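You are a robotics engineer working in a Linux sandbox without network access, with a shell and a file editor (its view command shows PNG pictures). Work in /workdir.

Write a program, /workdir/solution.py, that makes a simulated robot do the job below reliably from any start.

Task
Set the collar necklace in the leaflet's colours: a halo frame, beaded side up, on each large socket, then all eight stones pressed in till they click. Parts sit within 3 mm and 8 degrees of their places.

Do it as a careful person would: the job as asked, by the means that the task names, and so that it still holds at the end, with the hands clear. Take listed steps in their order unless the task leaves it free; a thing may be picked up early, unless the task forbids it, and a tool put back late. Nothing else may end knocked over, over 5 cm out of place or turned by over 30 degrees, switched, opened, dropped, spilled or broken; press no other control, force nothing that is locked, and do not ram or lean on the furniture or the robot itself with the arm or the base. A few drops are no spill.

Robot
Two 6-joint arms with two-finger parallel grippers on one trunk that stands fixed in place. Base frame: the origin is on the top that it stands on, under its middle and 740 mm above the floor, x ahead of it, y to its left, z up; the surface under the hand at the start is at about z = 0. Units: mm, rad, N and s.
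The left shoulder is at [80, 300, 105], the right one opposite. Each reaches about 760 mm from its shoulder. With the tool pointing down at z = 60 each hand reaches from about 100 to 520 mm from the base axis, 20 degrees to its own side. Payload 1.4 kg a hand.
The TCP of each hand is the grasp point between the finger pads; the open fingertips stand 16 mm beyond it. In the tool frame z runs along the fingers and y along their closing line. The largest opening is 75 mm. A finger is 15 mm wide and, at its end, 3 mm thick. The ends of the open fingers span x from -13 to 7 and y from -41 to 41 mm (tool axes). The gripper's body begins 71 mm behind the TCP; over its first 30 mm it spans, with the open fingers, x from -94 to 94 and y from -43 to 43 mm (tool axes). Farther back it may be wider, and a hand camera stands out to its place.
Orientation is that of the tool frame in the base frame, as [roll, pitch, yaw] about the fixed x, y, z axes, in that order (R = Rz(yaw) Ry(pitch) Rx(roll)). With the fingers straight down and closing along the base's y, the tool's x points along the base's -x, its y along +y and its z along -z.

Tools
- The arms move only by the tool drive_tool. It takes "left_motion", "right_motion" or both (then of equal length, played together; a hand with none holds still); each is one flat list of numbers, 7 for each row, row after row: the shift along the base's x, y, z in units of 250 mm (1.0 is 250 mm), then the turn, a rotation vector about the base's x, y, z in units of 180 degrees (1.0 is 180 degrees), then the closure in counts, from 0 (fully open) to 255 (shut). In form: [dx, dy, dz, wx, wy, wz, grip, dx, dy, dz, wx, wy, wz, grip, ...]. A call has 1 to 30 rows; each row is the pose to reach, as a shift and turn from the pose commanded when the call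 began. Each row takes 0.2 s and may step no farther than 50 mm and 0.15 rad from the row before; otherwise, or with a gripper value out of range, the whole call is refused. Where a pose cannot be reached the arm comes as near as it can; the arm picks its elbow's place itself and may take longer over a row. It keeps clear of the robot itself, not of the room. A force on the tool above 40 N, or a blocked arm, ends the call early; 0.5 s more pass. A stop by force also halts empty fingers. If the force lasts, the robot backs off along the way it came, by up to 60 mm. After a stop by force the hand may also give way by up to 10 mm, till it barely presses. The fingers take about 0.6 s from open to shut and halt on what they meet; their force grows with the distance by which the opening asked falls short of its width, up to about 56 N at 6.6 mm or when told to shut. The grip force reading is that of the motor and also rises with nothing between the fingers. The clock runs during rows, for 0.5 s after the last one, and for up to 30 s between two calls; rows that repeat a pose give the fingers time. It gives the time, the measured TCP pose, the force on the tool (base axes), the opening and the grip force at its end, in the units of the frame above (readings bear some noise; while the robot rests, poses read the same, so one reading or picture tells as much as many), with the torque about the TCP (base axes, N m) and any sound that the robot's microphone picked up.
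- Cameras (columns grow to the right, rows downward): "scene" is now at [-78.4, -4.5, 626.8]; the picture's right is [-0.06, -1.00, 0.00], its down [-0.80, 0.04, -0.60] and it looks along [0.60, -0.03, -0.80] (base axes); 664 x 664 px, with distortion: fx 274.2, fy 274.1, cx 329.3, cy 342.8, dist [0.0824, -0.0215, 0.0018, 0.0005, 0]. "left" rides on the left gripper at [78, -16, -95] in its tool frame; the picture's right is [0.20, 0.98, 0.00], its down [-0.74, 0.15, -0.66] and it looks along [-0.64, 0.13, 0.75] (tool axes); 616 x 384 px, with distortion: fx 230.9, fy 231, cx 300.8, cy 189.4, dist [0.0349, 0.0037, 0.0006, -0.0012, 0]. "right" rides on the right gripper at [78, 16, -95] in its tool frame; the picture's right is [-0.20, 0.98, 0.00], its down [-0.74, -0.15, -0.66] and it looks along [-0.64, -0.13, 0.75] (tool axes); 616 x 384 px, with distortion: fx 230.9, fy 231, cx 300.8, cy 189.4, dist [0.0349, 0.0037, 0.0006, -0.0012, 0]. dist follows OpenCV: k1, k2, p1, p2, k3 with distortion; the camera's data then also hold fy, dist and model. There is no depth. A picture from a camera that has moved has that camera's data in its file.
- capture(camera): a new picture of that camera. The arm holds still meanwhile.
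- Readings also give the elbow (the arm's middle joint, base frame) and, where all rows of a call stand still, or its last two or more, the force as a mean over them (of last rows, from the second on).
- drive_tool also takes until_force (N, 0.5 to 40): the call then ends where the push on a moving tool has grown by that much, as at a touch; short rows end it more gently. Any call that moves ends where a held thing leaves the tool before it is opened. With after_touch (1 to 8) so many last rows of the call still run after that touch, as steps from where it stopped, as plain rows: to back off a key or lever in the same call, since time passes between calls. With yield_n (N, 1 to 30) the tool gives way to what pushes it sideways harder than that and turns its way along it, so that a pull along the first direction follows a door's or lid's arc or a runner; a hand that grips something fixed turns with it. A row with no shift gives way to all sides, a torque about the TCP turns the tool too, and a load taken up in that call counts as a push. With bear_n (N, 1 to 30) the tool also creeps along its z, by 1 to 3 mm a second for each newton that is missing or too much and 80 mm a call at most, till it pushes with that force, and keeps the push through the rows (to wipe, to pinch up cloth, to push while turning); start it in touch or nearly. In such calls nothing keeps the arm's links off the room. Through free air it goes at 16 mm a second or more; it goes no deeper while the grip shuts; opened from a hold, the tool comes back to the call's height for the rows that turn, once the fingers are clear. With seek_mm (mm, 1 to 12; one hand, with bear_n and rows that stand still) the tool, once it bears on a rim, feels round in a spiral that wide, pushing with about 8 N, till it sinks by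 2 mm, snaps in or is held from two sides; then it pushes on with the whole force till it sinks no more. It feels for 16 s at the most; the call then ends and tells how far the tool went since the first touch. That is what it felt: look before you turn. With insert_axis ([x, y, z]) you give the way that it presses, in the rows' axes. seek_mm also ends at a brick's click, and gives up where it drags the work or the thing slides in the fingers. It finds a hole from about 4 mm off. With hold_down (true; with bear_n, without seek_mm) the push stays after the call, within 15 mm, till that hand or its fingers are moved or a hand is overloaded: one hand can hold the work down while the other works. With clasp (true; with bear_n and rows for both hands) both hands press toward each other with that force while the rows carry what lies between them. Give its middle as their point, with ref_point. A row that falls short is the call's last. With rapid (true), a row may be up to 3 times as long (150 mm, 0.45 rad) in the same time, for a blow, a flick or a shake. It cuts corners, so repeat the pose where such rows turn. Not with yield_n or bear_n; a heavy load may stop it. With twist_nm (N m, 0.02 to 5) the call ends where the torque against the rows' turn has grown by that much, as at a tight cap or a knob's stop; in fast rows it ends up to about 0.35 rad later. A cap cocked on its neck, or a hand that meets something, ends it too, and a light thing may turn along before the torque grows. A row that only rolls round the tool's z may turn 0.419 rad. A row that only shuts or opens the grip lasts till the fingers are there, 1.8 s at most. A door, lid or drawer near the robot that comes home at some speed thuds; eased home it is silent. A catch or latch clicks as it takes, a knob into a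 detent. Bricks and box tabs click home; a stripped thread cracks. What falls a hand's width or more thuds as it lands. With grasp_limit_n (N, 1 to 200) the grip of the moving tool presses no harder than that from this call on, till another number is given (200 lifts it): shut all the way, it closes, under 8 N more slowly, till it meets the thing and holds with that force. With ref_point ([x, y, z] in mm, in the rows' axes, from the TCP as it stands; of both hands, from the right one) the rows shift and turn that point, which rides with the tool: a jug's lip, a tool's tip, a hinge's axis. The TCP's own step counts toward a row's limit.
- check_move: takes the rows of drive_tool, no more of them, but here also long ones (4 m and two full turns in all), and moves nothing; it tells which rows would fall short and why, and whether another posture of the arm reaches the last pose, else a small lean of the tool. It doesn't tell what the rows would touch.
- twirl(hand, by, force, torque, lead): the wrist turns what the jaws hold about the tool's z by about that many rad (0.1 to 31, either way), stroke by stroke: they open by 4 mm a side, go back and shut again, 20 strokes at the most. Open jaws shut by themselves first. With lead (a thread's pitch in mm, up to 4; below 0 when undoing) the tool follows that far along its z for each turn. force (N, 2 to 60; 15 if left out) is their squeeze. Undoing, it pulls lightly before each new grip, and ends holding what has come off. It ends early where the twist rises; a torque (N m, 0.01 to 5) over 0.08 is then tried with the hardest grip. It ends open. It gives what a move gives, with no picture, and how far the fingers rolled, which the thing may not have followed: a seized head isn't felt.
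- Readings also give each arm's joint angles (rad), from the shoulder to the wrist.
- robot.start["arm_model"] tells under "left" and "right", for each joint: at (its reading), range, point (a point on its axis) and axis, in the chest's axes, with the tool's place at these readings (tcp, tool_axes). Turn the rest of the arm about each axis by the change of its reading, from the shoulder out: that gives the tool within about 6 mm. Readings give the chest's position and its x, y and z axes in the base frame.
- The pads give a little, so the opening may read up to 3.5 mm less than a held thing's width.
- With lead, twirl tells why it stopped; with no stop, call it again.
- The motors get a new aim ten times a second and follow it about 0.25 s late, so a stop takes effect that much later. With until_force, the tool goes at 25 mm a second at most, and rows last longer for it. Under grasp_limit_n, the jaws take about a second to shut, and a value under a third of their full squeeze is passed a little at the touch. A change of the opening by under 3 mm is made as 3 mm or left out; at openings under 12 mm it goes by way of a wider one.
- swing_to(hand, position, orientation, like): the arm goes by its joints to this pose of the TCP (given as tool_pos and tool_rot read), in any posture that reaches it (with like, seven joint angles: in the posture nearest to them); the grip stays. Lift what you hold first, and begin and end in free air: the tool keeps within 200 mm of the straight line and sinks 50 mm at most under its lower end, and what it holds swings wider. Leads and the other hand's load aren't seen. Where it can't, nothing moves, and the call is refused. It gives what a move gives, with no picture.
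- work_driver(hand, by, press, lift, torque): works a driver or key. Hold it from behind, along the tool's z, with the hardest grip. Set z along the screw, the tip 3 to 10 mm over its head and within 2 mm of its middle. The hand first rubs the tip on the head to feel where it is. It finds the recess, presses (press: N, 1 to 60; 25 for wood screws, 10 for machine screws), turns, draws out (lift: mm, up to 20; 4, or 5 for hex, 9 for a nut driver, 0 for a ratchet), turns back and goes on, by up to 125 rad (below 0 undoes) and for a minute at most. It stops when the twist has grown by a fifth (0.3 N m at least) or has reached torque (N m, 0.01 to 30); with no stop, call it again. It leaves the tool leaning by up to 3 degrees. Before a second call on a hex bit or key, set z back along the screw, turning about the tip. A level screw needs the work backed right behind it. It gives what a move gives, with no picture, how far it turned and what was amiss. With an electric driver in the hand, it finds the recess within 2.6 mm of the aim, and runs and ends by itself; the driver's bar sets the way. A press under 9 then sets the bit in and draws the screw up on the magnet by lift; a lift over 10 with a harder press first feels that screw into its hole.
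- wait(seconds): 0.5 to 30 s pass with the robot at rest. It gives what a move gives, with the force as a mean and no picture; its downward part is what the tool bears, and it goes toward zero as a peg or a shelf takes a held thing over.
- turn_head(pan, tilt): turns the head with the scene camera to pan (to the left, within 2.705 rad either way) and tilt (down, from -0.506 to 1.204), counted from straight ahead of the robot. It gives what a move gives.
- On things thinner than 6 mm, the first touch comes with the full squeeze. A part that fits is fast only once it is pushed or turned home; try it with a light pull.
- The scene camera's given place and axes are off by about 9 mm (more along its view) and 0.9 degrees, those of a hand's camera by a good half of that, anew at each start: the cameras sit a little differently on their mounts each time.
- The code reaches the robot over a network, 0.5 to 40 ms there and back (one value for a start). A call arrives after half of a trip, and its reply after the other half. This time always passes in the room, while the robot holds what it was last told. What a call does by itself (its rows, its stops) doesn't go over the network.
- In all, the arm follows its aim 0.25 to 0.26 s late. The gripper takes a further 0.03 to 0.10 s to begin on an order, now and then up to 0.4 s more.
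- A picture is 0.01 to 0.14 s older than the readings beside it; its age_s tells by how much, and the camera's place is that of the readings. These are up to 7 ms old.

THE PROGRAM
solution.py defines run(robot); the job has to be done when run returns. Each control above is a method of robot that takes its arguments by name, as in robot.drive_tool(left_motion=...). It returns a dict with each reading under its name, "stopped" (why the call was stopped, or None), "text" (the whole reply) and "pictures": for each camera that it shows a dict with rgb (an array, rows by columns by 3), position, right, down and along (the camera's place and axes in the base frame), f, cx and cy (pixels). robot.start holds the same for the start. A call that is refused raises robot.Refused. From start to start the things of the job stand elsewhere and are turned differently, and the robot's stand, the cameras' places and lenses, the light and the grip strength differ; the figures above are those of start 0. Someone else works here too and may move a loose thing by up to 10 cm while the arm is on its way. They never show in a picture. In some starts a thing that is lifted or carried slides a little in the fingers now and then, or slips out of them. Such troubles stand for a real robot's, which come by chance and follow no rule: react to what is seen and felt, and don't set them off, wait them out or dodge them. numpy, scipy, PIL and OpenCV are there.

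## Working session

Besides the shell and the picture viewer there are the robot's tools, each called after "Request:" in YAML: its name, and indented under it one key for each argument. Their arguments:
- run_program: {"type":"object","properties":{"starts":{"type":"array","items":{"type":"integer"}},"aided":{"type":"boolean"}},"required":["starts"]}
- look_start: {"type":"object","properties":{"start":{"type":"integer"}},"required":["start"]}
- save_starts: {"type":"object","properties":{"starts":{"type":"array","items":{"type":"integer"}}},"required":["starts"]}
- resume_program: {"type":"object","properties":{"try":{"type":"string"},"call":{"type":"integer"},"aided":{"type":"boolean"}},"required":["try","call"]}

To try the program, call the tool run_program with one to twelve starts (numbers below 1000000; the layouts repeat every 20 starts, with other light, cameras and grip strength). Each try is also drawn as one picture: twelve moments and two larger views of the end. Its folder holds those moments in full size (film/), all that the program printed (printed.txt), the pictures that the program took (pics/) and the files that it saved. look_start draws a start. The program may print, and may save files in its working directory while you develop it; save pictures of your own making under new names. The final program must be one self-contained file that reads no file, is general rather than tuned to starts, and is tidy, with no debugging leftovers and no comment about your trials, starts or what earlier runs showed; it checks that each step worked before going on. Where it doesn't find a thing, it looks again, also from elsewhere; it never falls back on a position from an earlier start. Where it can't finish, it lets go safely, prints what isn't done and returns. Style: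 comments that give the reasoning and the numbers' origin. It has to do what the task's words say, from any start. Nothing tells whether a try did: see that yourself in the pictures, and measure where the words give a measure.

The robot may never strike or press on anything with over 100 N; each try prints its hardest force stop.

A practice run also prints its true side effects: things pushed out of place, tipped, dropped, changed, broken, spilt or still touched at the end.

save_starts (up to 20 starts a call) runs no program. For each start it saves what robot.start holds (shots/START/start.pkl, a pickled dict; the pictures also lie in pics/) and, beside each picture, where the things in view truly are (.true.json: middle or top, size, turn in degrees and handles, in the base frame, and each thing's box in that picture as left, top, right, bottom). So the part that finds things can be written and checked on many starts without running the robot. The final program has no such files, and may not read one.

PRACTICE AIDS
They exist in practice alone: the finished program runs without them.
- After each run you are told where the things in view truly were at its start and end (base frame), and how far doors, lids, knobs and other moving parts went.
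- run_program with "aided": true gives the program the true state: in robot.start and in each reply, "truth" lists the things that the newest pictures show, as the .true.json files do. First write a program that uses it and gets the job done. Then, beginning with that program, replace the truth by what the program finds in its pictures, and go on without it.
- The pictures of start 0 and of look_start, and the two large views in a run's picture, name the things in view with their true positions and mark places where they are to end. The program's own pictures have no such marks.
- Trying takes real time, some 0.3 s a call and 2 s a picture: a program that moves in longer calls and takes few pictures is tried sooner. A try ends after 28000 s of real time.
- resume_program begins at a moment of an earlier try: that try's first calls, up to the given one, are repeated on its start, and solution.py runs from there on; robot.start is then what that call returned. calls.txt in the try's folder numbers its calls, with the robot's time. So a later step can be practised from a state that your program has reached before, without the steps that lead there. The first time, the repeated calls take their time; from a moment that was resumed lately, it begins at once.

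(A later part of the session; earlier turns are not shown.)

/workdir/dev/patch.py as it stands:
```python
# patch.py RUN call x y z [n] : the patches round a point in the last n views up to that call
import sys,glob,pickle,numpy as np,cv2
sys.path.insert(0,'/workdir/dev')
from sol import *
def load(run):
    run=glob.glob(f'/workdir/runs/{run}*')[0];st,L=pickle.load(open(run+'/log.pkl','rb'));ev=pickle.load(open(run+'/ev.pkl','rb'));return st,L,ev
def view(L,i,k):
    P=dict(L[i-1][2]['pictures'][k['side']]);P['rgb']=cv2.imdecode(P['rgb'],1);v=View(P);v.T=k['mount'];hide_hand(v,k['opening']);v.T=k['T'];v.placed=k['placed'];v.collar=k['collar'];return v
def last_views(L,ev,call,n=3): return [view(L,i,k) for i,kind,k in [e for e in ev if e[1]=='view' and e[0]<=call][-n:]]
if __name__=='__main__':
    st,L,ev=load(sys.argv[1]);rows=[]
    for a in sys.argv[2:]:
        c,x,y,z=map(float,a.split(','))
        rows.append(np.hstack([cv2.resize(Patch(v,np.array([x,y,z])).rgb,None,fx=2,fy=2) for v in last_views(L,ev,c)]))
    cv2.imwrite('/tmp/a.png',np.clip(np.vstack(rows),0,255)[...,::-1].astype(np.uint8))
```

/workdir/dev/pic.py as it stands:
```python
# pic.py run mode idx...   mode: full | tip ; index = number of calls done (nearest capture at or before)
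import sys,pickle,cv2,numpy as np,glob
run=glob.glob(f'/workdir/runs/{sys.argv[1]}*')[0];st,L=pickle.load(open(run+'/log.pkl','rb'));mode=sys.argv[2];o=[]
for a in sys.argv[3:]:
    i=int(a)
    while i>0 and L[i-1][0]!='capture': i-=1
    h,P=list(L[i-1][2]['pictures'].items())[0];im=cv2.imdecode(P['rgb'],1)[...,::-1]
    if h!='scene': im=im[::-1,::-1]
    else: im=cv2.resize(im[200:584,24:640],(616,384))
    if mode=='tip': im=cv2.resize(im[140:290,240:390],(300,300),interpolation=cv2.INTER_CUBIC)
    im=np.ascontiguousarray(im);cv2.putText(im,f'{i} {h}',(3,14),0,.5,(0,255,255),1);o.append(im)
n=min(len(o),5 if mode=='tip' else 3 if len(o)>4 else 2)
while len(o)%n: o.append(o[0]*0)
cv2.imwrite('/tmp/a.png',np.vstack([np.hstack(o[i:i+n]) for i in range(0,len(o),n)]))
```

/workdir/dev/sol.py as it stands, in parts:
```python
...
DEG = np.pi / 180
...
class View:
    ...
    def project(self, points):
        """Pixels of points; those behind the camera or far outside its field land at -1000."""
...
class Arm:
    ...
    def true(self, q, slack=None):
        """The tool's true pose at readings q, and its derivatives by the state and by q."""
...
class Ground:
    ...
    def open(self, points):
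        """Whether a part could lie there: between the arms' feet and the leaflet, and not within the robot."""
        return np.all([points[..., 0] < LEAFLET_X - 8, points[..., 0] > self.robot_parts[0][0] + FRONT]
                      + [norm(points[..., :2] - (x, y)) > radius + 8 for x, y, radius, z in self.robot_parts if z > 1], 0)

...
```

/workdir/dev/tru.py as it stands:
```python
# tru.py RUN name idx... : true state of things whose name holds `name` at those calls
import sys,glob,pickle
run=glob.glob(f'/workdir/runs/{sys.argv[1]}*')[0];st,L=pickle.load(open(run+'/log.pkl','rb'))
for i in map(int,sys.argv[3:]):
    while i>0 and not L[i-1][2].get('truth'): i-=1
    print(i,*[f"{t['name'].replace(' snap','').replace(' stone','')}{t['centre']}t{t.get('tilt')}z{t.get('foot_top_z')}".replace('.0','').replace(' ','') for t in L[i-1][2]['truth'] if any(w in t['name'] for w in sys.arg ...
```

```bash
cd /workdir && grep -n -B12 -A8 "553 mm" runs/039_start337/notes.txt | cut -c1-170; cat dev/calls.py dev/cmd.py
```

```text
554-[1551] travel left [ -8.45 435.14 125.  ] depth -1.03 0
555-[1554] grip red mini stone inf None
556-[1582] rake? inf inf
557-[1582] !!  no hand can get at the red mini stone
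558-[1585] travel right [-141.87  -98.18   38.  ] depth -1.07 2
559-[1591] travel right [ -11.99 -234.86  125.  ] depth -1.40 2
560-[1597] travel right [-140.66 -101.1    38.  ] depth -3.31 2
561-[1602] travel right [ -11.99 -234.86  125.  ] depth -3.15 2
562-[1608] travel left [-152.35  -79.23   38.  ] depth 4 2
563-[1611] inspect red mini stone [-153.89 -104.3    10.7 ] -> ('red mini stone', array([-153.93, -103.88,    8.36]), 25, 0.47)
564-[1611] == handle red mini stone [-153.93 -103.88    8.36] 24.63 -> 6
565-[1616] travel left [ -8.45 435.14 125.  ] depth 4 2
566:[1618] !!  the left hand ends 553 mm short of its goal; it was held back
567-[1622] travel left [ -8.45 435.14 125.  ] depth -3.03 2
568-[1624] !!  the left hand ends 574 mm short of its goal; it was held back
569-[1627] travel left [ -8.45 435.14 125.  ] depth 606.10 2
570-[1627] !!  the left hand finds no free way
571-[1630] travel left [ -8.45 435.14 125.  ] depth 606.10 2
572-[1630] !!  the left hand finds no free way
573-[1633] travel left [ -8.45 435.14 125.  ] depth 606.10 2
574-[1633] !!  the left hand finds no free way
# calls.py RUN a b : readings of calls a..b
import sys,glob,pickle,numpy as np
np.set_printoptions(precision=1,suppress=True,linewidth=200)
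run=glob.glob(f'/workdir/runs/{sys.argv[1]}*')[0];st,L=pickle.load(open(run+'/log.pkl','rb'))
for i in range(int(sys.argv[2]),int(sys.argv[3])+1):
    n,k,r=L[i-1]
    if n!='drive_tool': print(i,n,k);continue
    s='left' if 'left_motion' in k else 'right';m=np.array(k[s+'_motion']).reshape(-1,7)
    print(i,s,len(m),m[-1,:3]*250,m[-1,3:6]*180,int(m[-1,6]),'pos',np.array(r[s+'_tool_pos']),'F',np.array(r[s+'_contact_force']),'q',np.degrees(r[s+'_joint angles'])[[0,1,3,4,5,6]],'w',r[s+'_grip_width'],r.get('heard') or '',(r['stopped'] or '')[:40])
# cmd.py RUN side a b : the summed command against the measured pose, in joint space
import sys,glob,pickle,re,numpy as np
sys.path.insert(0,'/workdir/dev')
from sol import *
np.set_printoptions(precision=2,suppress=True,linewidth=200)
run=glob.glob(f'/workdir/runs/{sys.argv[1]}*')[0];s=sys.argv[2]
st,L=pickle.load(open(run+'/log.pkl','rb'))
class Rb: start=st
a=Arm(Rb,s,np.eye(4));C=a.chain(a.q)[0]
for i,(n,k,r) in enumerate(L,1):
    if n!='drive_tool' or s+'_motion' not in k: continue
    m=np.array(k[s+'_motion']).reshape(-1,7);C=nudge(C,np.r_[m[-1,:3]*250,m[-1,3:6]*np.pi]);a.read(r)
    if r['stopped']: C=a.chain(a.q)[0];print(i,r['stopped'])
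    q=a.q.copy()
    for _ in range(10):
        T,J,_p=a.chain(q);q+=np.linalg.solve(J,gap(C,T))
    if int(sys.argv[3])<=i<=int(sys.argv[4]): print(i,len(m),'cmd-meas',gap(C,a.chain(a.q)[0])[:3],'joints',(q-a.q)/DEG,'q',(a.q/DEG).round(1),'F',r[s+'_contact_force'])
```

```bash
cd /workdir && sed -n 311,345p runs/039_start317/notes.txt | cut -c1-150; python3 dev/tru.py 039_start317 purple 660 665 670 675 680 683 686 689 700 800 7000
```

```text
[647] inspect purple large stone [142.82  38.3   20.9 ] -> ('purple large stone', array([142.52,  38.28,  19.91]), 2, 0.52)
[647] == handle purple large stone [142.52  38.28  19.91] 1.81 -> 2
[650] travel right [ -25.47 -222.71  125.  ] depth -2.39 0
[659] grip purple large stone 1.23 ('right', 145, 0, 1.2, 1.4, 9)
[660] travel right [141.15  39.33  31.77] depth -2.77 0
[664] sight [-0.08 -0.73 -0.04] 0.60 0.52
[665] steer 1 [-0.57 -0.96 -1.44]
[667] sight [-0.27  0.43  0.04] 0.48 0.52
[670] sight [-0.21  0.38  0.04] 0.56 0.52
[677] sight [ 0.34  0.08 -0.02] 0.55 0.52
[681] sight [ 0.07 -0.07 -0.01] 0.59 0.52
[685] sight [-0.03 -0.06 -0.  ] 0.61 0.52
[685] steer 14 [ 0.09 -0.28 -1.19]
[686] soft 19.00
[686] pinch [-0.01  1.09  1.16]
[687] eased 19.00 6.10
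[689] sight [ 0.29  0.03 -0.02] -0.32 0.52
[689] !!  the purple large stone isn't where it was
[691] travel right [99.93 88.42 55.  ] depth -13.72 0
[694] travel right [183.74 103.41  55.  ] depth -11.03 0
[697] travel right [185.72 -11.83  55.  ] depth -6.04 0
[699] travel right [96.79 -7.74 55.  ] depth -12.60 0
[701] travel right [132.95  55.4   55.  ] depth -22.98 0
[703] pale 1.00 [158.56 150.46 140.03]
[703] candidate white mini stone [60.44  1.43 16.75] 0.00 0.59 3
[703] pale 0.97 [89.84 85.17 79.5 ]
[703] candidate overturned mini stone [159.63  37.17   6.53] 131.46 0.14 4
[703] pale 0.43 [40.59 44.53 62.66]
[703] pale 0.46 [41.86 45.31 61.9 ]
[703] pale 0.58 [53.23 52.03 63.08]
[703] pale 0.08 [40.63 44.1  59.22]
[703] pale 0.32 [84.15 67.9  51.87]
[703] pale 0.10 [29.18 31.08 41.76]
[703] pale 0.01 [54.78 43.7  29.93]
[703] pale 0.03 [87.12 68.72 51.12]
660 purple[410,-64,19]t0z[12,25]
665 purple[410,-64,19]t0z[12,25]
670 purple[410,-64,19]t0z[12,25]
675 purple[410,-64,19]t0z[12,25]
680 purple[410,-64,19]t0z[12,25]
683 purple[410,-64,19]t0z[12,25]
686 purple[411,-63,19]t2z[12,26]
689 purple[433,-64,7]t155z[-5,19]
700 purple[433,-64,7]t155z[-5,19]
800 purple[433,-64,7]t155z[-5,19]
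7000 purple[433,-64,7]t155z[-5,19]
```

```bash
cd /workdir && python3 dev/calls.py 039_start337 1603 1627 | cut -c1-230 | grep -v "check_move"; python3 - <<'E'
import pickle
st,L=pickle.load(open('/workdir/runs/039_start337/log.pkl','rb'))
for i in range(1603,1625):
    n,k,r=L[i-1]
    if n=='check_move': print(i,len(list(k.values())[0])//7,r['text'][:300].replace('\n',' | '))
E
```

```text
1603 right 24 [ 124.3 -139.5   91.4] [ -0.2 -47.4 -25.7] 187 pos [ 251.8 -334.1  144.7] F [2.3 1.2 2.5] q [-12.1 -32.7 124.7  60.9  88.6   3.5] w 20.0  
1609 left 30 [ -77.7 -524.8  -69.6] [  -4.8   -8.1 -101.2] 0 pos [ 177.3 -193.    71.6] F [ 2.  -5.2  0.1] q [ 75.   31.2  81.1  33.3  82.1 -12.2] w 74.9  
1610 left 5 [-76.1   0.6   0.8] [-0.3  0.9  0.2] 0 pos [ 101.7 -190.9   71.2] F [ 0.4 -5.6  0.9] q [84.4 27.6 86.8 30.5 86.7 -4.2] w 74.9  
1611 capture {'camera': 'left'}
1617 left 30 [222.8 524.5  70.5] [  5.1   7.3 101.4] 187 pos [ 103.1 -190.1   70.8] F [-0.2  1.9 -1.1] q [84.2 27.5 86.9 30.5 86.7 -4.2] w 19.9  
1618 left 5 [-74.9  -0.6  -0.6] [ 0.3 -0.2 -0.2] 187 pos [  94.  -191.5   71.5] F [ 2.2 -6.1 -0.1] q [85.5 27.5 86.8 30.5 87.4 -3.2] w 19.9  
1619 left 3 [0. 0. 0.] [-0. -0.  0.] 187 pos [  93.7 -191.4   71.3] F [ 0.9 -1.6 -0.8] q [85.5 27.5 86.8 30.6 87.5 -3.2] w 19.9  
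1623 left 30 [229.2 524.7  75.4] [  4.8   6.6 101.5] 187 pos [  93.6 -191.4   71.3] F [ 0.4 -2.8 -0.1] q [85.5 27.5 86.8 30.6 87.5 -3.2] w 19.9  
1624 left 5 [-75.   -0.5  -0.6] [ 0.3 -0.2 -0.2] 187 pos [  30.1 -190.9   70.2] F [ 0.6 -8.2  1.2] q [94.  27.7 86.6 30.9 92.4  3.7] w 19.9  
1625 left 3 [ 0. -0.  0.] [-0.  0. -0.] 187 pos [  30.1 -190.6   69.7] F [ 0.  -5.4  0.2] q [94.  27.7 86.7 30.9 92.3  3.7] w 19.9  
1604 5 every row is in reach
1605 17 left hand would fall short: row 17 (row 17: the arm would meet the robot's body; short by 31.0 mm and 0.0 rad; no clear posture reaches the last pose from here; it does with the tool turned by [0.0, 0.209, -0.157] rad about the base axes)
1606 16 left hand would fall short: row 16 (row 16: the arm would meet the robot's body; short by 13.0 mm and 0.052 rad; no clear posture reaches the last pose from here; it does with the tool turned by [0.0, 0.209, -0.157] rad about the base axes)
1607 25 left hand would fall short: row 25 (row 25: the arm would meet the robot's body; short by 15.0 mm and 0.017 rad; no clear posture reaches the last pose from here; it does with the tool turned by [0.0, 0.209, -0.157] rad about the base axes)
1608 20 left hand would fall short: row 20 (row 20: the arm would meet the robot's body; short by 32.0 mm and 0.0 rad; no clear posture reaches the last pose from here; it does with the tool turned by [0.0, 0.209, -0.157] rad about the base axes)
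1612 5 right hand would fall short: row 3, 4, 5 (row 3: the arm would meet the other arm; short by 18.0 mm and 0.14 rad; no clear posture reaches the last pose from here)
1613 17 left hand would fall short: row 1, 2 (row 1: the arm would meet the robot's body; short by 28.0 mm and 0.017 rad; another posture of the arm reaches the last pose)
1614 17 left hand would fall short: row 1 (row 1: the arm would meet the robot's body; short by 10.0 mm and 0.035 rad; another posture of the arm reaches the last pose)
1615 25 left hand would fall short: row 1 (row 1: the arm would meet the robot's body; short by 13.0 mm and 0.017 rad; another posture of the arm reaches the last pose)
1616 20 left hand would fall short: row 1, 2, 3, 4 (row 1: the arm would meet the robot's body; short by 13.0 mm and 0.017 rad; another posture of the arm reaches the last pose)
1620 5 every row is in reach
1621 5 every row is in reach
1622 17 every row is in reach
```

```bash
cd /workdir && python3 - <<'E'
import pickle,numpy as np
np.set_printoptions(precision=1,suppress=True,linewidth=200)
st,L=pickle.load(open('/workdir/runs/039_start337/log.pkl','rb'))
for i in (1610,1617,1618,1623,1624):
    n,k,r=L[i-1]
    t=[l for l in r['text'].split('\n') if not l.startswith(('truth','right_','chest','head'))]
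    print(i,' | '.join(x[:260] for x in t)[:900]);print(r['stopped'],[x for x in r.keys() if not x.startswith(('left_','right_'))])
m=np.array(L[1622][1]['left_motion']).reshape(-1,7);print(np.c_[m[:,:3]*250,m[:,3:6]*180][:30:3])
E
```

```text
1610 time_s: 1671.5 | left_tool_pos: [101.7, -190.9, 71.2] | left_tool_rot: [-3.136, 0.616, 1.578] | left_contact_force: [0.4, -5.6, 0.9] | left_wrist_torque: [0.05, 0.02, -0.06] | left_grip_width: 74.9 | left_gripper_force: 0.0 | left_joint angles: [1.473, 0.482, 0.0, 1.515, 0.532, 1.513, -0.073] | left_elbow: [74.0, 158.0, 339.0] | left joints allow a turn about the tool's z of: [0.0, -2.094]
None ['stopped', 'text', 'time_s', "left joints allow a turn about the tool's z of", 'chest position', 'chest axes', 'head pan, tilt', 'truth', 'pictures']
1617 time_s: 1675.7 | left_tool_pos: [103.1, -190.1, 70.8] | left_tool_rot: [-3.135, 0.616, 1.583] | left_contact_force: [-0.2, 1.9, -1.1] | left_wrist_torque: [-0.04, -0.01, 0.0] | left_grip_width: 19.9 | left_gripper_force: 0.1 | left_joint angles: [1.47, 0.48, 0.0, 1.517, 0.532, 1.513, -0.073] | left_elbow: [74.0, 158.9, 338.9] | left hand out of reach, approached as far as the arm can: row 1 (row 1: the arm would meet the robot's body; short by 19.0 mm and 0.035 rad) | left joints allow a turn about the tool's z of: [1.92, -2.094]
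None ['stopped', 'text', 'time_s', 'left hand out of reach, approached as far as the arm can', "left joints allow a turn about the tool's z of", 'chest position', 'chest axes', 'head pan, tilt', 'truth', 'pictures']
1618 time_s: 1676.5 | left_tool_pos: [94.0, -191.5, 71.5] | left_tool_rot: [-3.136, 0.616, 1.581] | left_contact_force: [2.2, -6.1, -0.1] | left_wrist_torque: [0.07, 0.03, -0.09] | left_grip_width: 19.9 | left_gripper_force: 0.1 | left_joint angles: [1.492, 0.48, 0.0, 1.515, 0.532, 1.525, -0.056] | left_elbow: [71.1, 159.0, 339.0] | left hand out of reach, approached as far as the arm can: row 1 (row 1: the arm would meet the robot's body; short by 10.0 mm and 0.0 rad) | left joints allow a turn about the tool's z of: [0.0, -1.745]
None ['stopped', 'text', 'time_s', 'left hand out of reach, approached as far as the arm can', "left joints allow a turn about the tool's z of", 'chest position', 'chest axes', 'head pan, tilt', 'truth', 'pictures']
1623 time_s: 1679.5 | left_tool_pos: [93.6, -191.4, 71.3] | left_tool_rot: [-3.136, 0.615, 1.581] | left_contact_force: [0.4, -2.8, -0.1] | left_wrist_torque: [0.02, 0.03, -0.04] | left_grip_width: 19.9 | left_gripper_force: 0.1 | left_joint angles: [1.492, 0.48, 0.0, 1.515, 0.534, 1.527, -0.056] | left_elbow: [71.1, 158.0, 339.1] | left hand out of reach, approached as far as the arm can: row 1 (row 1: the arm would meet the robot's body; short by 18.0 mm and 0.017 rad) | left joints allow a turn about the tool's z of: [0.0, -1.745]
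None ['stopped', 'text', 'time_s', 'left hand out of reach, approached as far as the arm can', "left joints allow a turn about the tool's z of", 'chest position', 'chest axes', 'head pan, tilt', 'truth', 'pictures']
1624 time_s: 1680.8 | left_tool_pos: [30.1, -190.9, 70.2] | left_tool_rot: [-3.138, 0.61, 1.579] | left_contact_force: [0.6, -8.2, 1.2] | left_wrist_torque: [0.08, 0.01, -0.11] | left_grip_width: 19.9 | left_gripper_force: 0.1 | left_joint angles: [1.641, 0.483, 0.0, 1.511, 0.539, 1.613, 0.065] | left_elbow: [49.7, 158.1, 339.0] | left hand out of reach, approached as far as the arm can: row 4 (row 4: the arm would meet the robot's body; short by 10.0 mm and 0.0 rad) | left joints allow a turn about the tool's z of: [1.571, 0.0]
None ['stopped', 'text', 'time_s', 'left hand out of reach, approached as far as the arm can', "left joints allow a turn about the tool's z of", 'chest position', 'chest axes', 'head pan, tilt', 'truth', 'pictures']
[[ 17.7   1.1  -7.    1.1   0.2  -0.2]
 [ 81.9   2.2  -8.5   1.3  -0.3  -0.1]
 [107.   32.7   7.5   0.3  -0.6   6.7]
 [123.   90.2  15.2   0.8   0.3  18.2]
 [141.5 161.5  23.2   2.    1.5  31.8]
 [162.7 237.5  33.2   2.6   2.6  46.6]
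 [184.8 315.7  43.6   3.3   3.5  61.7]
 [207.  388.8  57.    3.4   4.5  75.3]
 [227.1 456.3  60.    5.5   6.4  88.3]
 [242.7 510.7  68.3   5.7   7.3  98.7]]
```

```bash
cd /workdir && python3 dev/pic.py 039_start317 full 689 696 699 703; sed -n 346,362p runs/039_start317/notes.txt | cut -c1-170
```

```text
[703] pale 0.00 [28.04 31.39 43.85]
[703] pale 0.49 [39.34 42.28 57.81]
[703] pale 0.01 [66.62 54.28 37.79]
[703] pale 0.54 [42.8  46.94 63.63]
[703] pale 0.00 [59.61 46.6  32.12]
[703] pale 0.00 [58.38 45.9  31.03]
[703] pale 0.29 [27.5  30.57 43.03]
[703] pale 0.04 [90.93 73.62 54.41]
[703] pale 0.70 [44.57 48.94 66.72]
[703] pale 0.19 [29.76 34.22 48.89]
[703] travel right [158.25  48.92  38.  ] depth -26.21 0
[705] travel right [164.52  25.55  38.  ] depth -20.18 1
[708] travel right [169.94  45.79  38.  ] depth -13.63 1
[711] pale 0.87 [87.21 78.81 68.64]
[711] inspect overturned mini stone [159.63  37.17   6.53] -> ('white mini stone', array([161.35,  32.24,  10.73]), 96, 0.07)
[711] stock teal large stone[  70. -200.   17.]0 red mini stone[-155. -104.    8.]35 white mini stone[ 24. -47.  17.]0 pink large stone[10. -2. 17.]1 white mini stone[60.
[712] travel right [ -25.47 -222.71  125.  ] depth -2.30 0
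```

View /tmp/a.png

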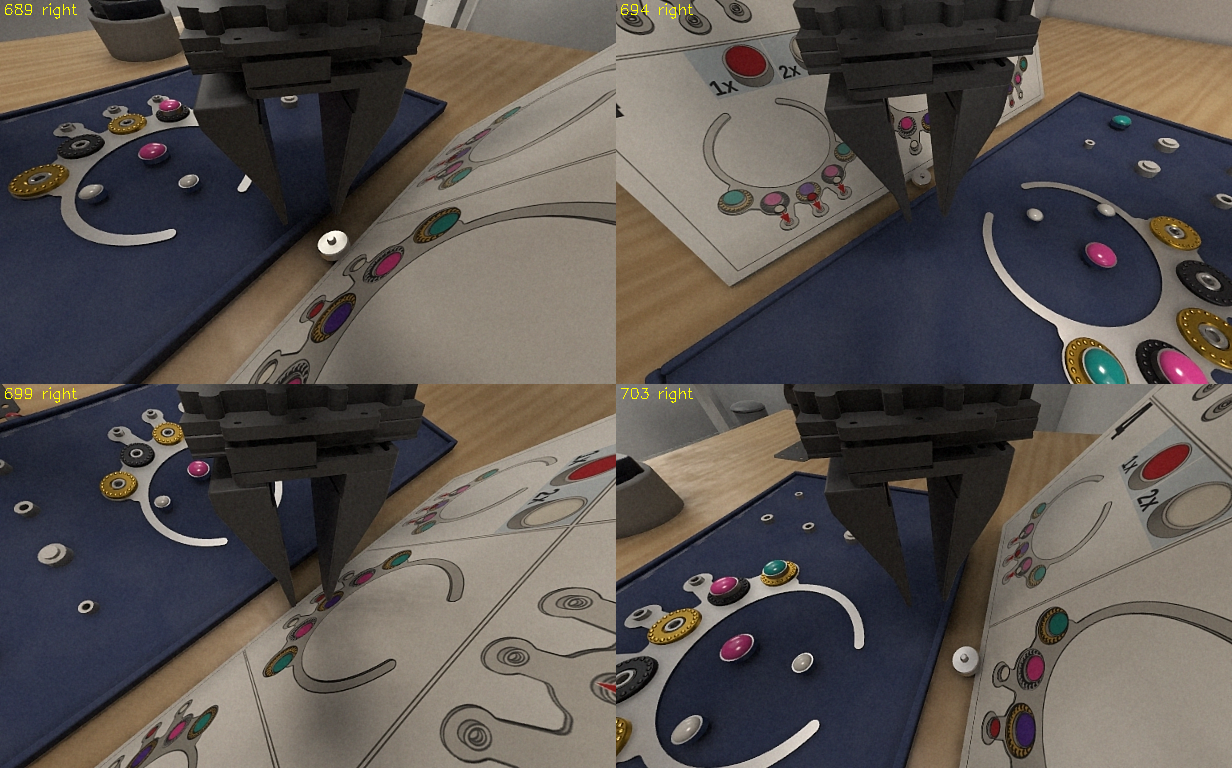

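```bash
cd /workdir && cat src/47_leaflet.py; python3 - <<'E'
import pickle,glob,json,numpy as np
for f in sorted(glob.glob('/workdir/shots/*/pics/000_scene.true.json')+glob.glob('/workdir/shots/*/000_scene.true.json'),key=lambda f:int(f.split('/')[3]))[:20]:
    T=json.load(open(f));T=T if isinstance(T,list) else T.get('things',T)
    g=lambda n:[t for t in T if n in t['name']]
    b,l=g('board'),g('leaflet')
    if b and l: print(f.split('/')[3],b[0]['centre'],np.array(l[0]['centre'])-b[0]['centre'],b[0].get('turn',b[0].get('yaw')),end=' | ')
print(l[0])
E
```

```text
# ------------------------------------------------------- reading the leaflet

LEAFLET = pose(rot([0, LEAFLET_LEAN - np.pi / 2, 0]), (LEAFLET_X, 0, 0))     # its x runs up the page
PANEL = np.array([70.0, -135.0, 0.0])       # the last panel, "from above", is at the lower right


def read_leaflet(view):
    """How badly each colour fits each of the five frames and the eight stones; None if they don't show."""
    pitch = 0.75
    xs, ys = (c + np.arange(-110, 110, pitch) for c in PANEL[:2])
    page = np.stack(np.broadcast_arrays(xs[:, None], ys[None], 0.0), -1)
    uv = view.project(apply(LEAFLET, page))
    rgb, valid = view.sample(uv), view.sample(uv, view.clear, cv2.INTER_NEAREST) > 0
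    ink = -contrast(rgb[..., 1], valid, 14)

    def match(scale):
        def shape(points):
            plate = on_collar(points / scale)
            border = on_collar(points / scale, 9) & ~plate
            return plate / plate.sum() - border / border.sum()

        return (*best_match(ink, valid, shape, xs, ys, 140 * scale, [0.0], border=60), scale)

    place, fit, scale = max(map(match, np.arange(0.48, 0.63, 0.01)), key=lambda m: m[1])

    def hue(points):
        points = apply(LEAFLET @ flat_pose(*place), points * [scale, scale, 0])
        if view.sees(points).mean() < 0.8:
            return np.full(2, np.nan)
        return chroma(np.median(view.sample(view.project(points)), 0))

    def circles(centre, radii):
        return centre + np.concatenate([r * heading(np.arange(20) * np.pi / 10) for r in radii])

    # The grey band beside each socket gives the light's colour there; the paper may be blown out.
    light = np.array([hue(-(NECK_R + 4) * heading(a + np.r_[-16:-9, 10:17] * DEG)) for a in np.r_[LARGE_AT, MINI_AT]])
    domes = [hue(circles(socket, (1, 2.5) if k >= 5 else (2, 5))) for k, socket in enumerate(SOCKETS)] - light
    rings = [hue(circles(socket, (12, 13, 14))) for socket in SOCKETS[:5]] - light[:5]
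    # Blur gives a ring a tenth of its stone's colour. Apart from that, the printed gold lacks
    # 13 to 35 % of blue and the black under 9 %. The printed stones are 30 % paler than the parts.
    lack = (0.1 * domes[:5] - rings)[:, 1]
    note('leaflet',place,fit,scale,domes.ravel(),lack)  #dbg
    if fit < 0.12 or np.isnan(domes).any() or np.isnan(rings).any():
        return None
    sizes = [[name for name in STONES if STONES[name] is LARGE]] * 5 + [["red", "white"]] * 3
    return ([{"gold": 2 * (0.1 - value), "black": 2 * (value - 0.1)} for value in lack]
            + [{name: norm(dome - 0.7 * np.array(PALETTE[name])) for name in names} for dome, names in zip(domes, sizes)])
0 [317.0, -102.0, 9.0] [270.   0. 124.] -90.0 | 1 [367.0, -52.0, 9.0] [270.   0. 124.] -90.0 | 2 [267.0, -2.0, 9.0] [270.   0. 124.] -90.0 | 3 [267.0, -102.0, 9.0] [270.   0. 124.] -90.0 | 4 [317.0, -102.0, 9.0] [270.   0. 124.] -90.0 | 5 [367.0, -52.0, 9.0] [270.   0. 124.] -90.0 | 6 [367.0, -2.0, 9.0] [270.   0. 124.] -90.0 | 7 [317.0, -2.0, 9.0] [270.   0. 124.] -90.0 | 8 [367.0, -52.0, 9.0] [287.  -1. 124.] -90.0 | 9 [367.0, -152.0, 9.0] [270.   0. 124.] -90.0 | 10 [317.0, -102.0, 9.0] [270.   0. 124.] -90.0 | 11 [367.0, 148.0, 9.0] [270.   0. 124.] -90.0 | 12 [317.0, -52.0, 9.0] [270.   0. 124.] -90.0 | 13 [317.0, -2.0, 9.0] [270.   0. 124.] -90.0 | 14 [317.0, -202.0, 9.0] [270.   0. 124.] -90.0 | 15 [367.0, -52.0, 9.0] [270.   0. 124.] -90.0 | 16 [367.0, -152.0, 9.0] [270.   0. 124.] -90.0 | 17 [267.0, -102.0, 9.0] [270.   0. 124.] -90.0 | 18 [367.0, -52.0, 9.0] [270.   0. 124.] -90.0 | 19 [367.0, -52.0, 9.0] [270.   0. 124.] -90.0 | {'name': 'necklace leaflet', 'centre': [637.0, -52.0, 133.0], 'size': [420.0, 193.0, 265.0], 'yaw': -90.0, 'tilt': 0, 'foot_top_z': [0.0, 265.0], 'box': [247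, 106, 448, 254]}
```

```bash
cd /workdir && cat > /tmp/t2.py <<'E'
import sys;sys.path.insert(0,'/workdir/dev')
from patch import *
st,L,ev=load('039_start317')
vs=[last_views(L,ev,c,1)[0] for c in (694,703,699)]
lf=[e for e in ev if e[1]=='view' and e[2]['tag']=='leaflet'][0];vs.append(view(L,lf[0],lf[2]))
o=[]
for v in vs:
    im=np.ascontiguousarray(np.clip(v.rgb,0,255).astype(np.uint8)[...,::-1]);im=cv2.resize(im,None,fx=1.3,fy=1.3)
    for x0,lean,col in ((168,31.5,(0,0,255)),(173.5,26.8,(0,255,0))):
        up=np.array([np.sin(lean*DEG),0,np.cos(lean*DEG)])
        pts=np.r_[np.linspace([x0,-210,0],[x0,210,0],90),*[np.array([x0,y,0])+np.outer(np.linspace(0,297,60),up) for y in (-210,210)],np.linspace([x0,-210,0],[x0,210,0],60)+297*up]
        for u in v.project(pts):
            if np.isfinite(u).all() and abs(u).max()<2000: cv2.circle(im,tuple(np.round((u+.5)*1.3-.5).astype(int)),1,col,-1)
    o.append(im[::-1,::-1])
cv2.imwrite('/tmp/a.png',np.vstack([np.hstack(o[:2]),np.hstack(o[2:])]))
E
python3 /tmp/t2.py
```

```text
(no output)
```

View /tmp/a.png

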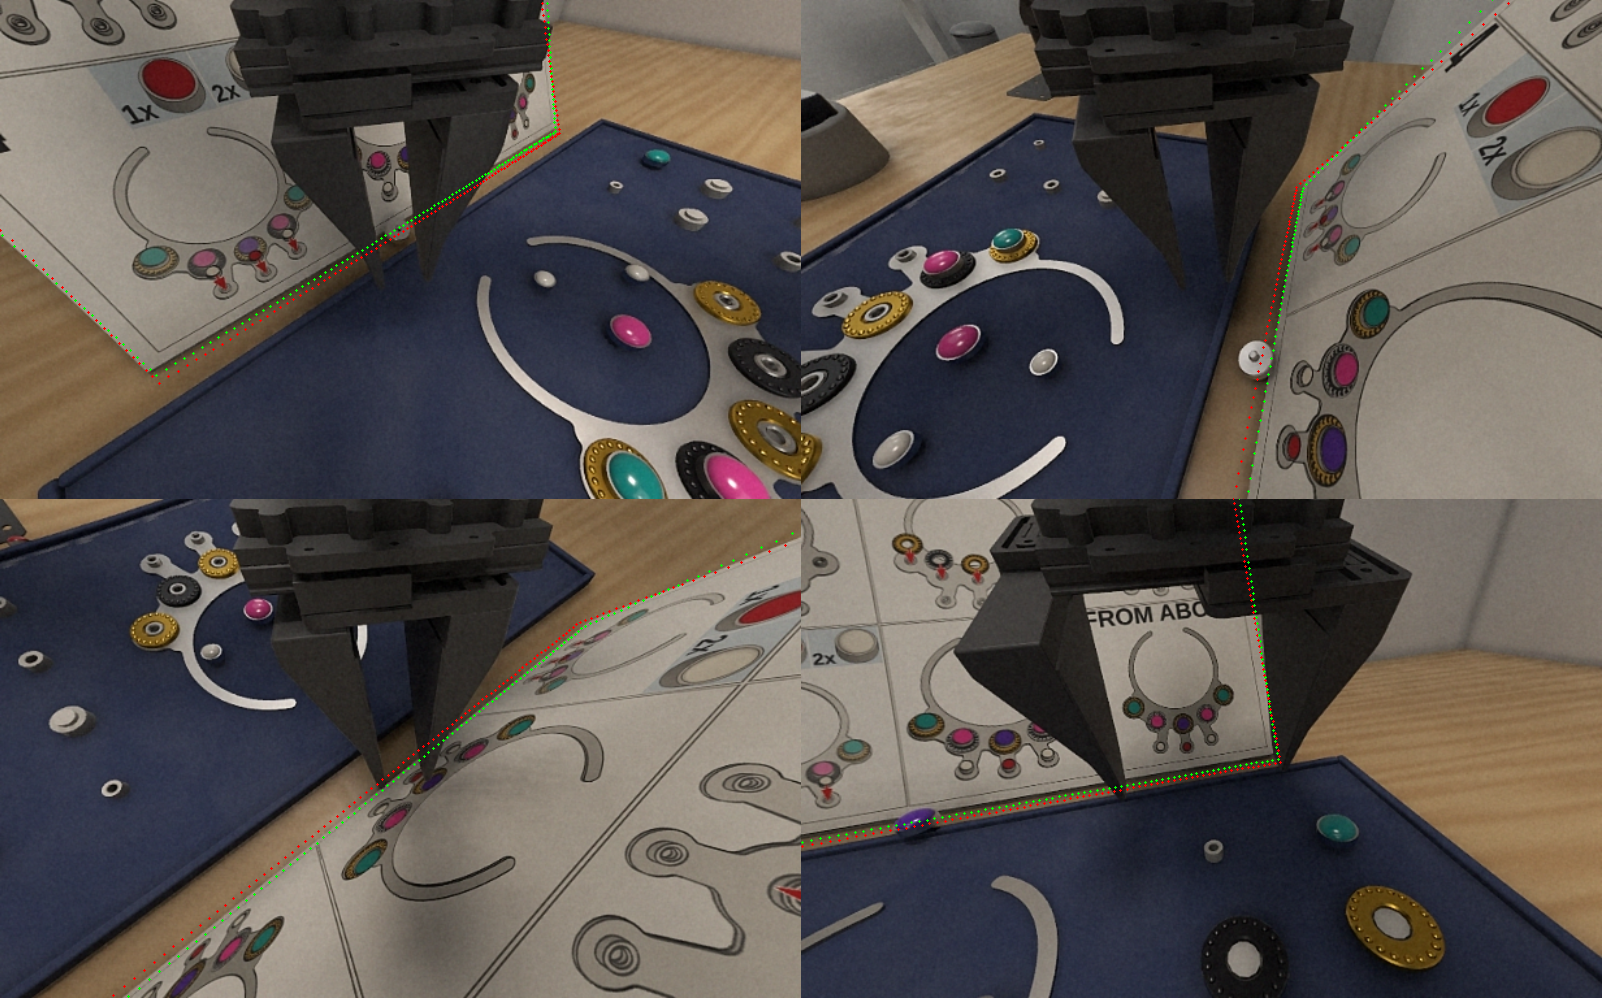

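```bash
cd /workdir && python3 - <<'E'
import pickle,glob,collections
# how often do rows fall short, and in what kind of call?
for run in sorted(glob.glob('runs/03[68]_*')):
    st,L=pickle.load(open(run+'/log.pkl','rb'));o=[]
    for i,(n,k,r) in enumerate(L,1):
        for key in r:
            if 'out of reach' in key or ('short' in key and n!='check_move'):
                m=[v for kk,v in k.items() if 'motion' in kk][0];o.append(f"{i}/{len(m)//7}:{r[key][:78]}")
    if o: print(run[5:],len(o),*o[:4],sep='\n   ')
E
```

```text
038_start298
   5
   445/5:row 3 (row 3: the arm would meet the robot's body; short by 3.0 mm and 0.0 rad
   447/4:row 1 (row 1: the arm would meet the robot's body; short by 3.0 mm and 0.0 rad
   448/4:row 3 (row 3: the arm would meet the robot's body; short by 4.0 mm and 0.0 rad
   449/4:row 3 (row 3: the arm would meet the robot's body; short by 6.0 mm and 0.0 rad
038_start299
   3
   953/30:row 26 (row 26: the arm would meet the robot's body; short by 12.0 mm and 0.0 
   954/2:row 1 (row 1: the arm would meet the robot's body; short by 8.0 mm and 0.0 rad
   1662/20:row 18 (row 18: the arm would meet the robot's body; short by 9.0 mm and 0.0 r
```

```bash
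cd /workdir && grep -n "LEAFLET_X\|LEAFLET_LEAN" src/*.py | cut -c1-150; grep -n "\.send(" src/*.py | cut -c1-140; cat dev/world.py
```

```text
src/20_model.py:14:LEAFLET_X, LEAFLET_LEAN = 168.0, 31.5 * DEG     # its lower edge behind the board, and how it leans back
src/47_leaflet.py:5:LEAFLET = pose(rot([0, LEAFLET_LEAN - np.pi / 2, 0]), (LEAFLET_X, 0, 0))     # its x runs up the page
src/50_ground.py:15:        self.z += np.maximum(xs - LEAFLET_X + 4, 0)[:, None] / np.tan(LEAFLET_LEAN)
src/50_ground.py:45:        return np.all([points[..., 0] < LEAFLET_X - 8, points[..., 0] > self.robot_parts[0][0] + FRONT]
src/50_ground.py:53:        marked[x - 137:x - 131, y - 240:y + 240] = marked[x + int(LEAFLET_X) - 5:x + int(LEAFLET_X) + 5] = True
src/70_stock.py:116:                self.search([scene] + views, np.array([-400, -430]), np.array([LEAFLET_X, 430]))
src/30_arm.py:221:        stopped = self.send(orders + orders[-1:], opening)["stopped"]
src/30_arm.py:307:        self.send([np.clip(order, self.q - FRICTION - 1.5 * DEG, self.q + FRICTION + 1.5 * DEG)] * 2)
src/30_arm.py:313:        self.send(orders + orders[-1:])
src/30_arm.py:320:            stopped = self.send([(self.order + order) / 2, order, order])["stopped"]
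src/30_arm.py:328:        self.send([(self.order + self.q) / 2, self.q, self.q])
src/30_arm.py:331:        self.send([self.order] * 4, opening, grasp_limit_n=200)
src/30_arm.py:335:        self.send([self.order] * 4, grasp_limit_n=3)
src/30_arm.py:337:        self.send([self.order] * 5, opening)
src/30_arm.py:341:        self.send([self.order] * 8, 0, grasp_limit_n=6)
src/30_arm.py:345:        self.send([self.order] * 4, 0, grasp_limit_n=200)
src/80_hands.py:220:        arm.send([arm.q + np.clip(arm.order - arm.q, -FRICTION / 2, FRICTION / 2)] * 2)
# logic test: kinematic mock + perception oracle.  usage: world.py layouts...
import sys;sys.path.insert(0,'/workdir/dev')
from mock import *
import sv,io,contextlib
class World(Mock):
    def __init__(s,l):
        super().__init__(l);s.parts=[];s.held=None;s.seat={};s.hits=[]
        T=true_parts(l)+[('white mini',np.array(p,float),0) for k,p in ((17,(24,-47,14)),(18,(84,48,14)),(13,(49,-7,14)),(0,(40,30,14)),(14,(100,150,14))) if k==l]
        rng=np.random.default_rng(l+int(sys.argv[0]=='x'))
        for n,c,t in T:
            if not any(w in n for w in('frame','snap','mini')): continue
            sh=sv.shape_of(n);ax=rot(heading(rng.uniform(0,6.3))*t*DEG)@UP
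            s.parts.append(Part(sh,n.split()[0],c+ax*(.4 if sh is FRAME else 2.3 if sh is LARGE else 2.8),ax,.6))
    def contact(s,a,q):
        if s.held and s.held[0] is a:
            for _ in range(3):
                T,_,J=a.true(q);p=s.held[1].moved(T);low=p.hull[:,2].min();d=norm((s.job.socket(slice(0,8))-p.foot)[:,:2])
                floor=s.G.support(p.centre)-(1.5 if tilt_of(p.axis)>.15 else .5)
                if d.min()<2 and p.shape is not FRAME:
                    floor=SOCKET_Z-2.6
                    if low<floor-12: s.heard='snap'
                if low<floor: q=q.copy();q[1]+=(floor-low)/J[2,1]
        return q
    def grip(s,a,w):
        if s.held and s.held[0] is a:
            r=s.held[1].shape.radius
            if w<2*r: return 2*r-2
            p=s.held[1].moved(a.tool);s.held=None;t=tilt_of(p.axis)/DEG
            if p.shape is not FRAME:
                t=p.shape.rests[0 if t<12 else 1 if t<68 else 2 if t<98 else 3];p.axis=unit(p.axis*[1,1,0]+1e-9)*np.sin(t*DEG)+np.cos(t*DEG)*UP
                p.centre=p.centre+(s.G.support(p.centre)-p.hull[:,2].min())*UP
                if t>120: p.axis=rot(np.random.uniform(0,6.3)*UP)@p.axis
            s.parts.append(p)
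        elif w<1:
            for p in s.parts:
                if norm(p.middle-apply(a.tool,TIP))<5: s.parts.remove(p);h=p.moved(np.linalg.inv(a.tool));h.axis=unit(h.axis*[1,0,1]);s.held=a,h;return 2*p.shape.radius-2
        return w
    def drive_tool(s,**k):
        r=super().drive_tool(**k)
        return r
def go(l,patch=None):
    m=World(l);install(m);fb=sol.__dict__.setdefault('_fb',sol.find_board);found=fb(m.start['pictures']['scene']);sol.find_board=lambda p:found
    def loc(arm,view,collar,doubt): view.placed=True;arm.spread=arm.spread*0+np.eye(len(DOUBT))*1e-9;return collar
    sol.locate=loc
    def rec(frame):
        def f(views,point,ground):
            if not best_views(views,point): return None
            for p in m.parts:
                if (p.shape is FRAME)==frame and norm(p.middle[:2]-point[:2])<8: return replace(p,colour=p.colour if p.axis[2]>-.3 else None)
        return f
    sol.recognise_frame,sol.recognise_stone=rec(True),rec(False)
    sol.hints=lambda v,g,lo,hi:[[(1,p.middle) for p in m.parts if (p.shape is FRAME)==f and (p.centre[:2]>lo).all() and (p.centre[:2]<hi).all()] for f in(True,False)]
    sol.fit_part=lambda part,*a,**k:replace(part,score=.6)
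    sol.Patch=type('P',(),dict(__init__=lambda s,*a:None,shifts=lambda s,d:None));sol.Arm.press=lambda s,*a:setattr(s,'clicks',s.clicks+1)
    sol.read_leaflet=lambda v:[{c:0.} for c in 'gold black gold black gold teal pink purple pink teal white red white'.split()]
    sol._NOTES.clear();sol._EV.clear();j=m.job=sol.Job(m);m.G=Ground(found[2],[]);t=time.time();out=io.StringIO()
    if patch: patch(m,j)
    with contextlib.redirect_stdout(out): j.persist(j.step,SETBACKS);j.persist(j.retire,5);j.report()
    N=sol._NOTES;open(f'/tmp/notes{l}.txt','w').write('\n'.join(N))
    g=[n.split() for n in N if '] grip' in n];d=[n for n in N if '] down' in n]
    print(l,'calls',m.calls,'checks',getattr(m,'checks',0),'cpu %.0f'%(time.time()-t),len(j.frames),len(j.stones),'restages',len(d),'grip costs',' '.join(x[[i for i,w in enumerate(x) if w in('frame','stone')][0]+1][:3] for x in g),'|',' '.join(x for x in out.getvalue().splitlines() if not x.startswith('All'))[:500],flush=True)
if __name__=='__main__':
    for l in sys.argv[1:]:
        try: go(int(l))
        except Exception:
            import traceback;print(l,traceback.format_exc()[-700:]);open(f'/tmp/notes{l}.txt','w').write('\n'.join(sol._NOTES))
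```

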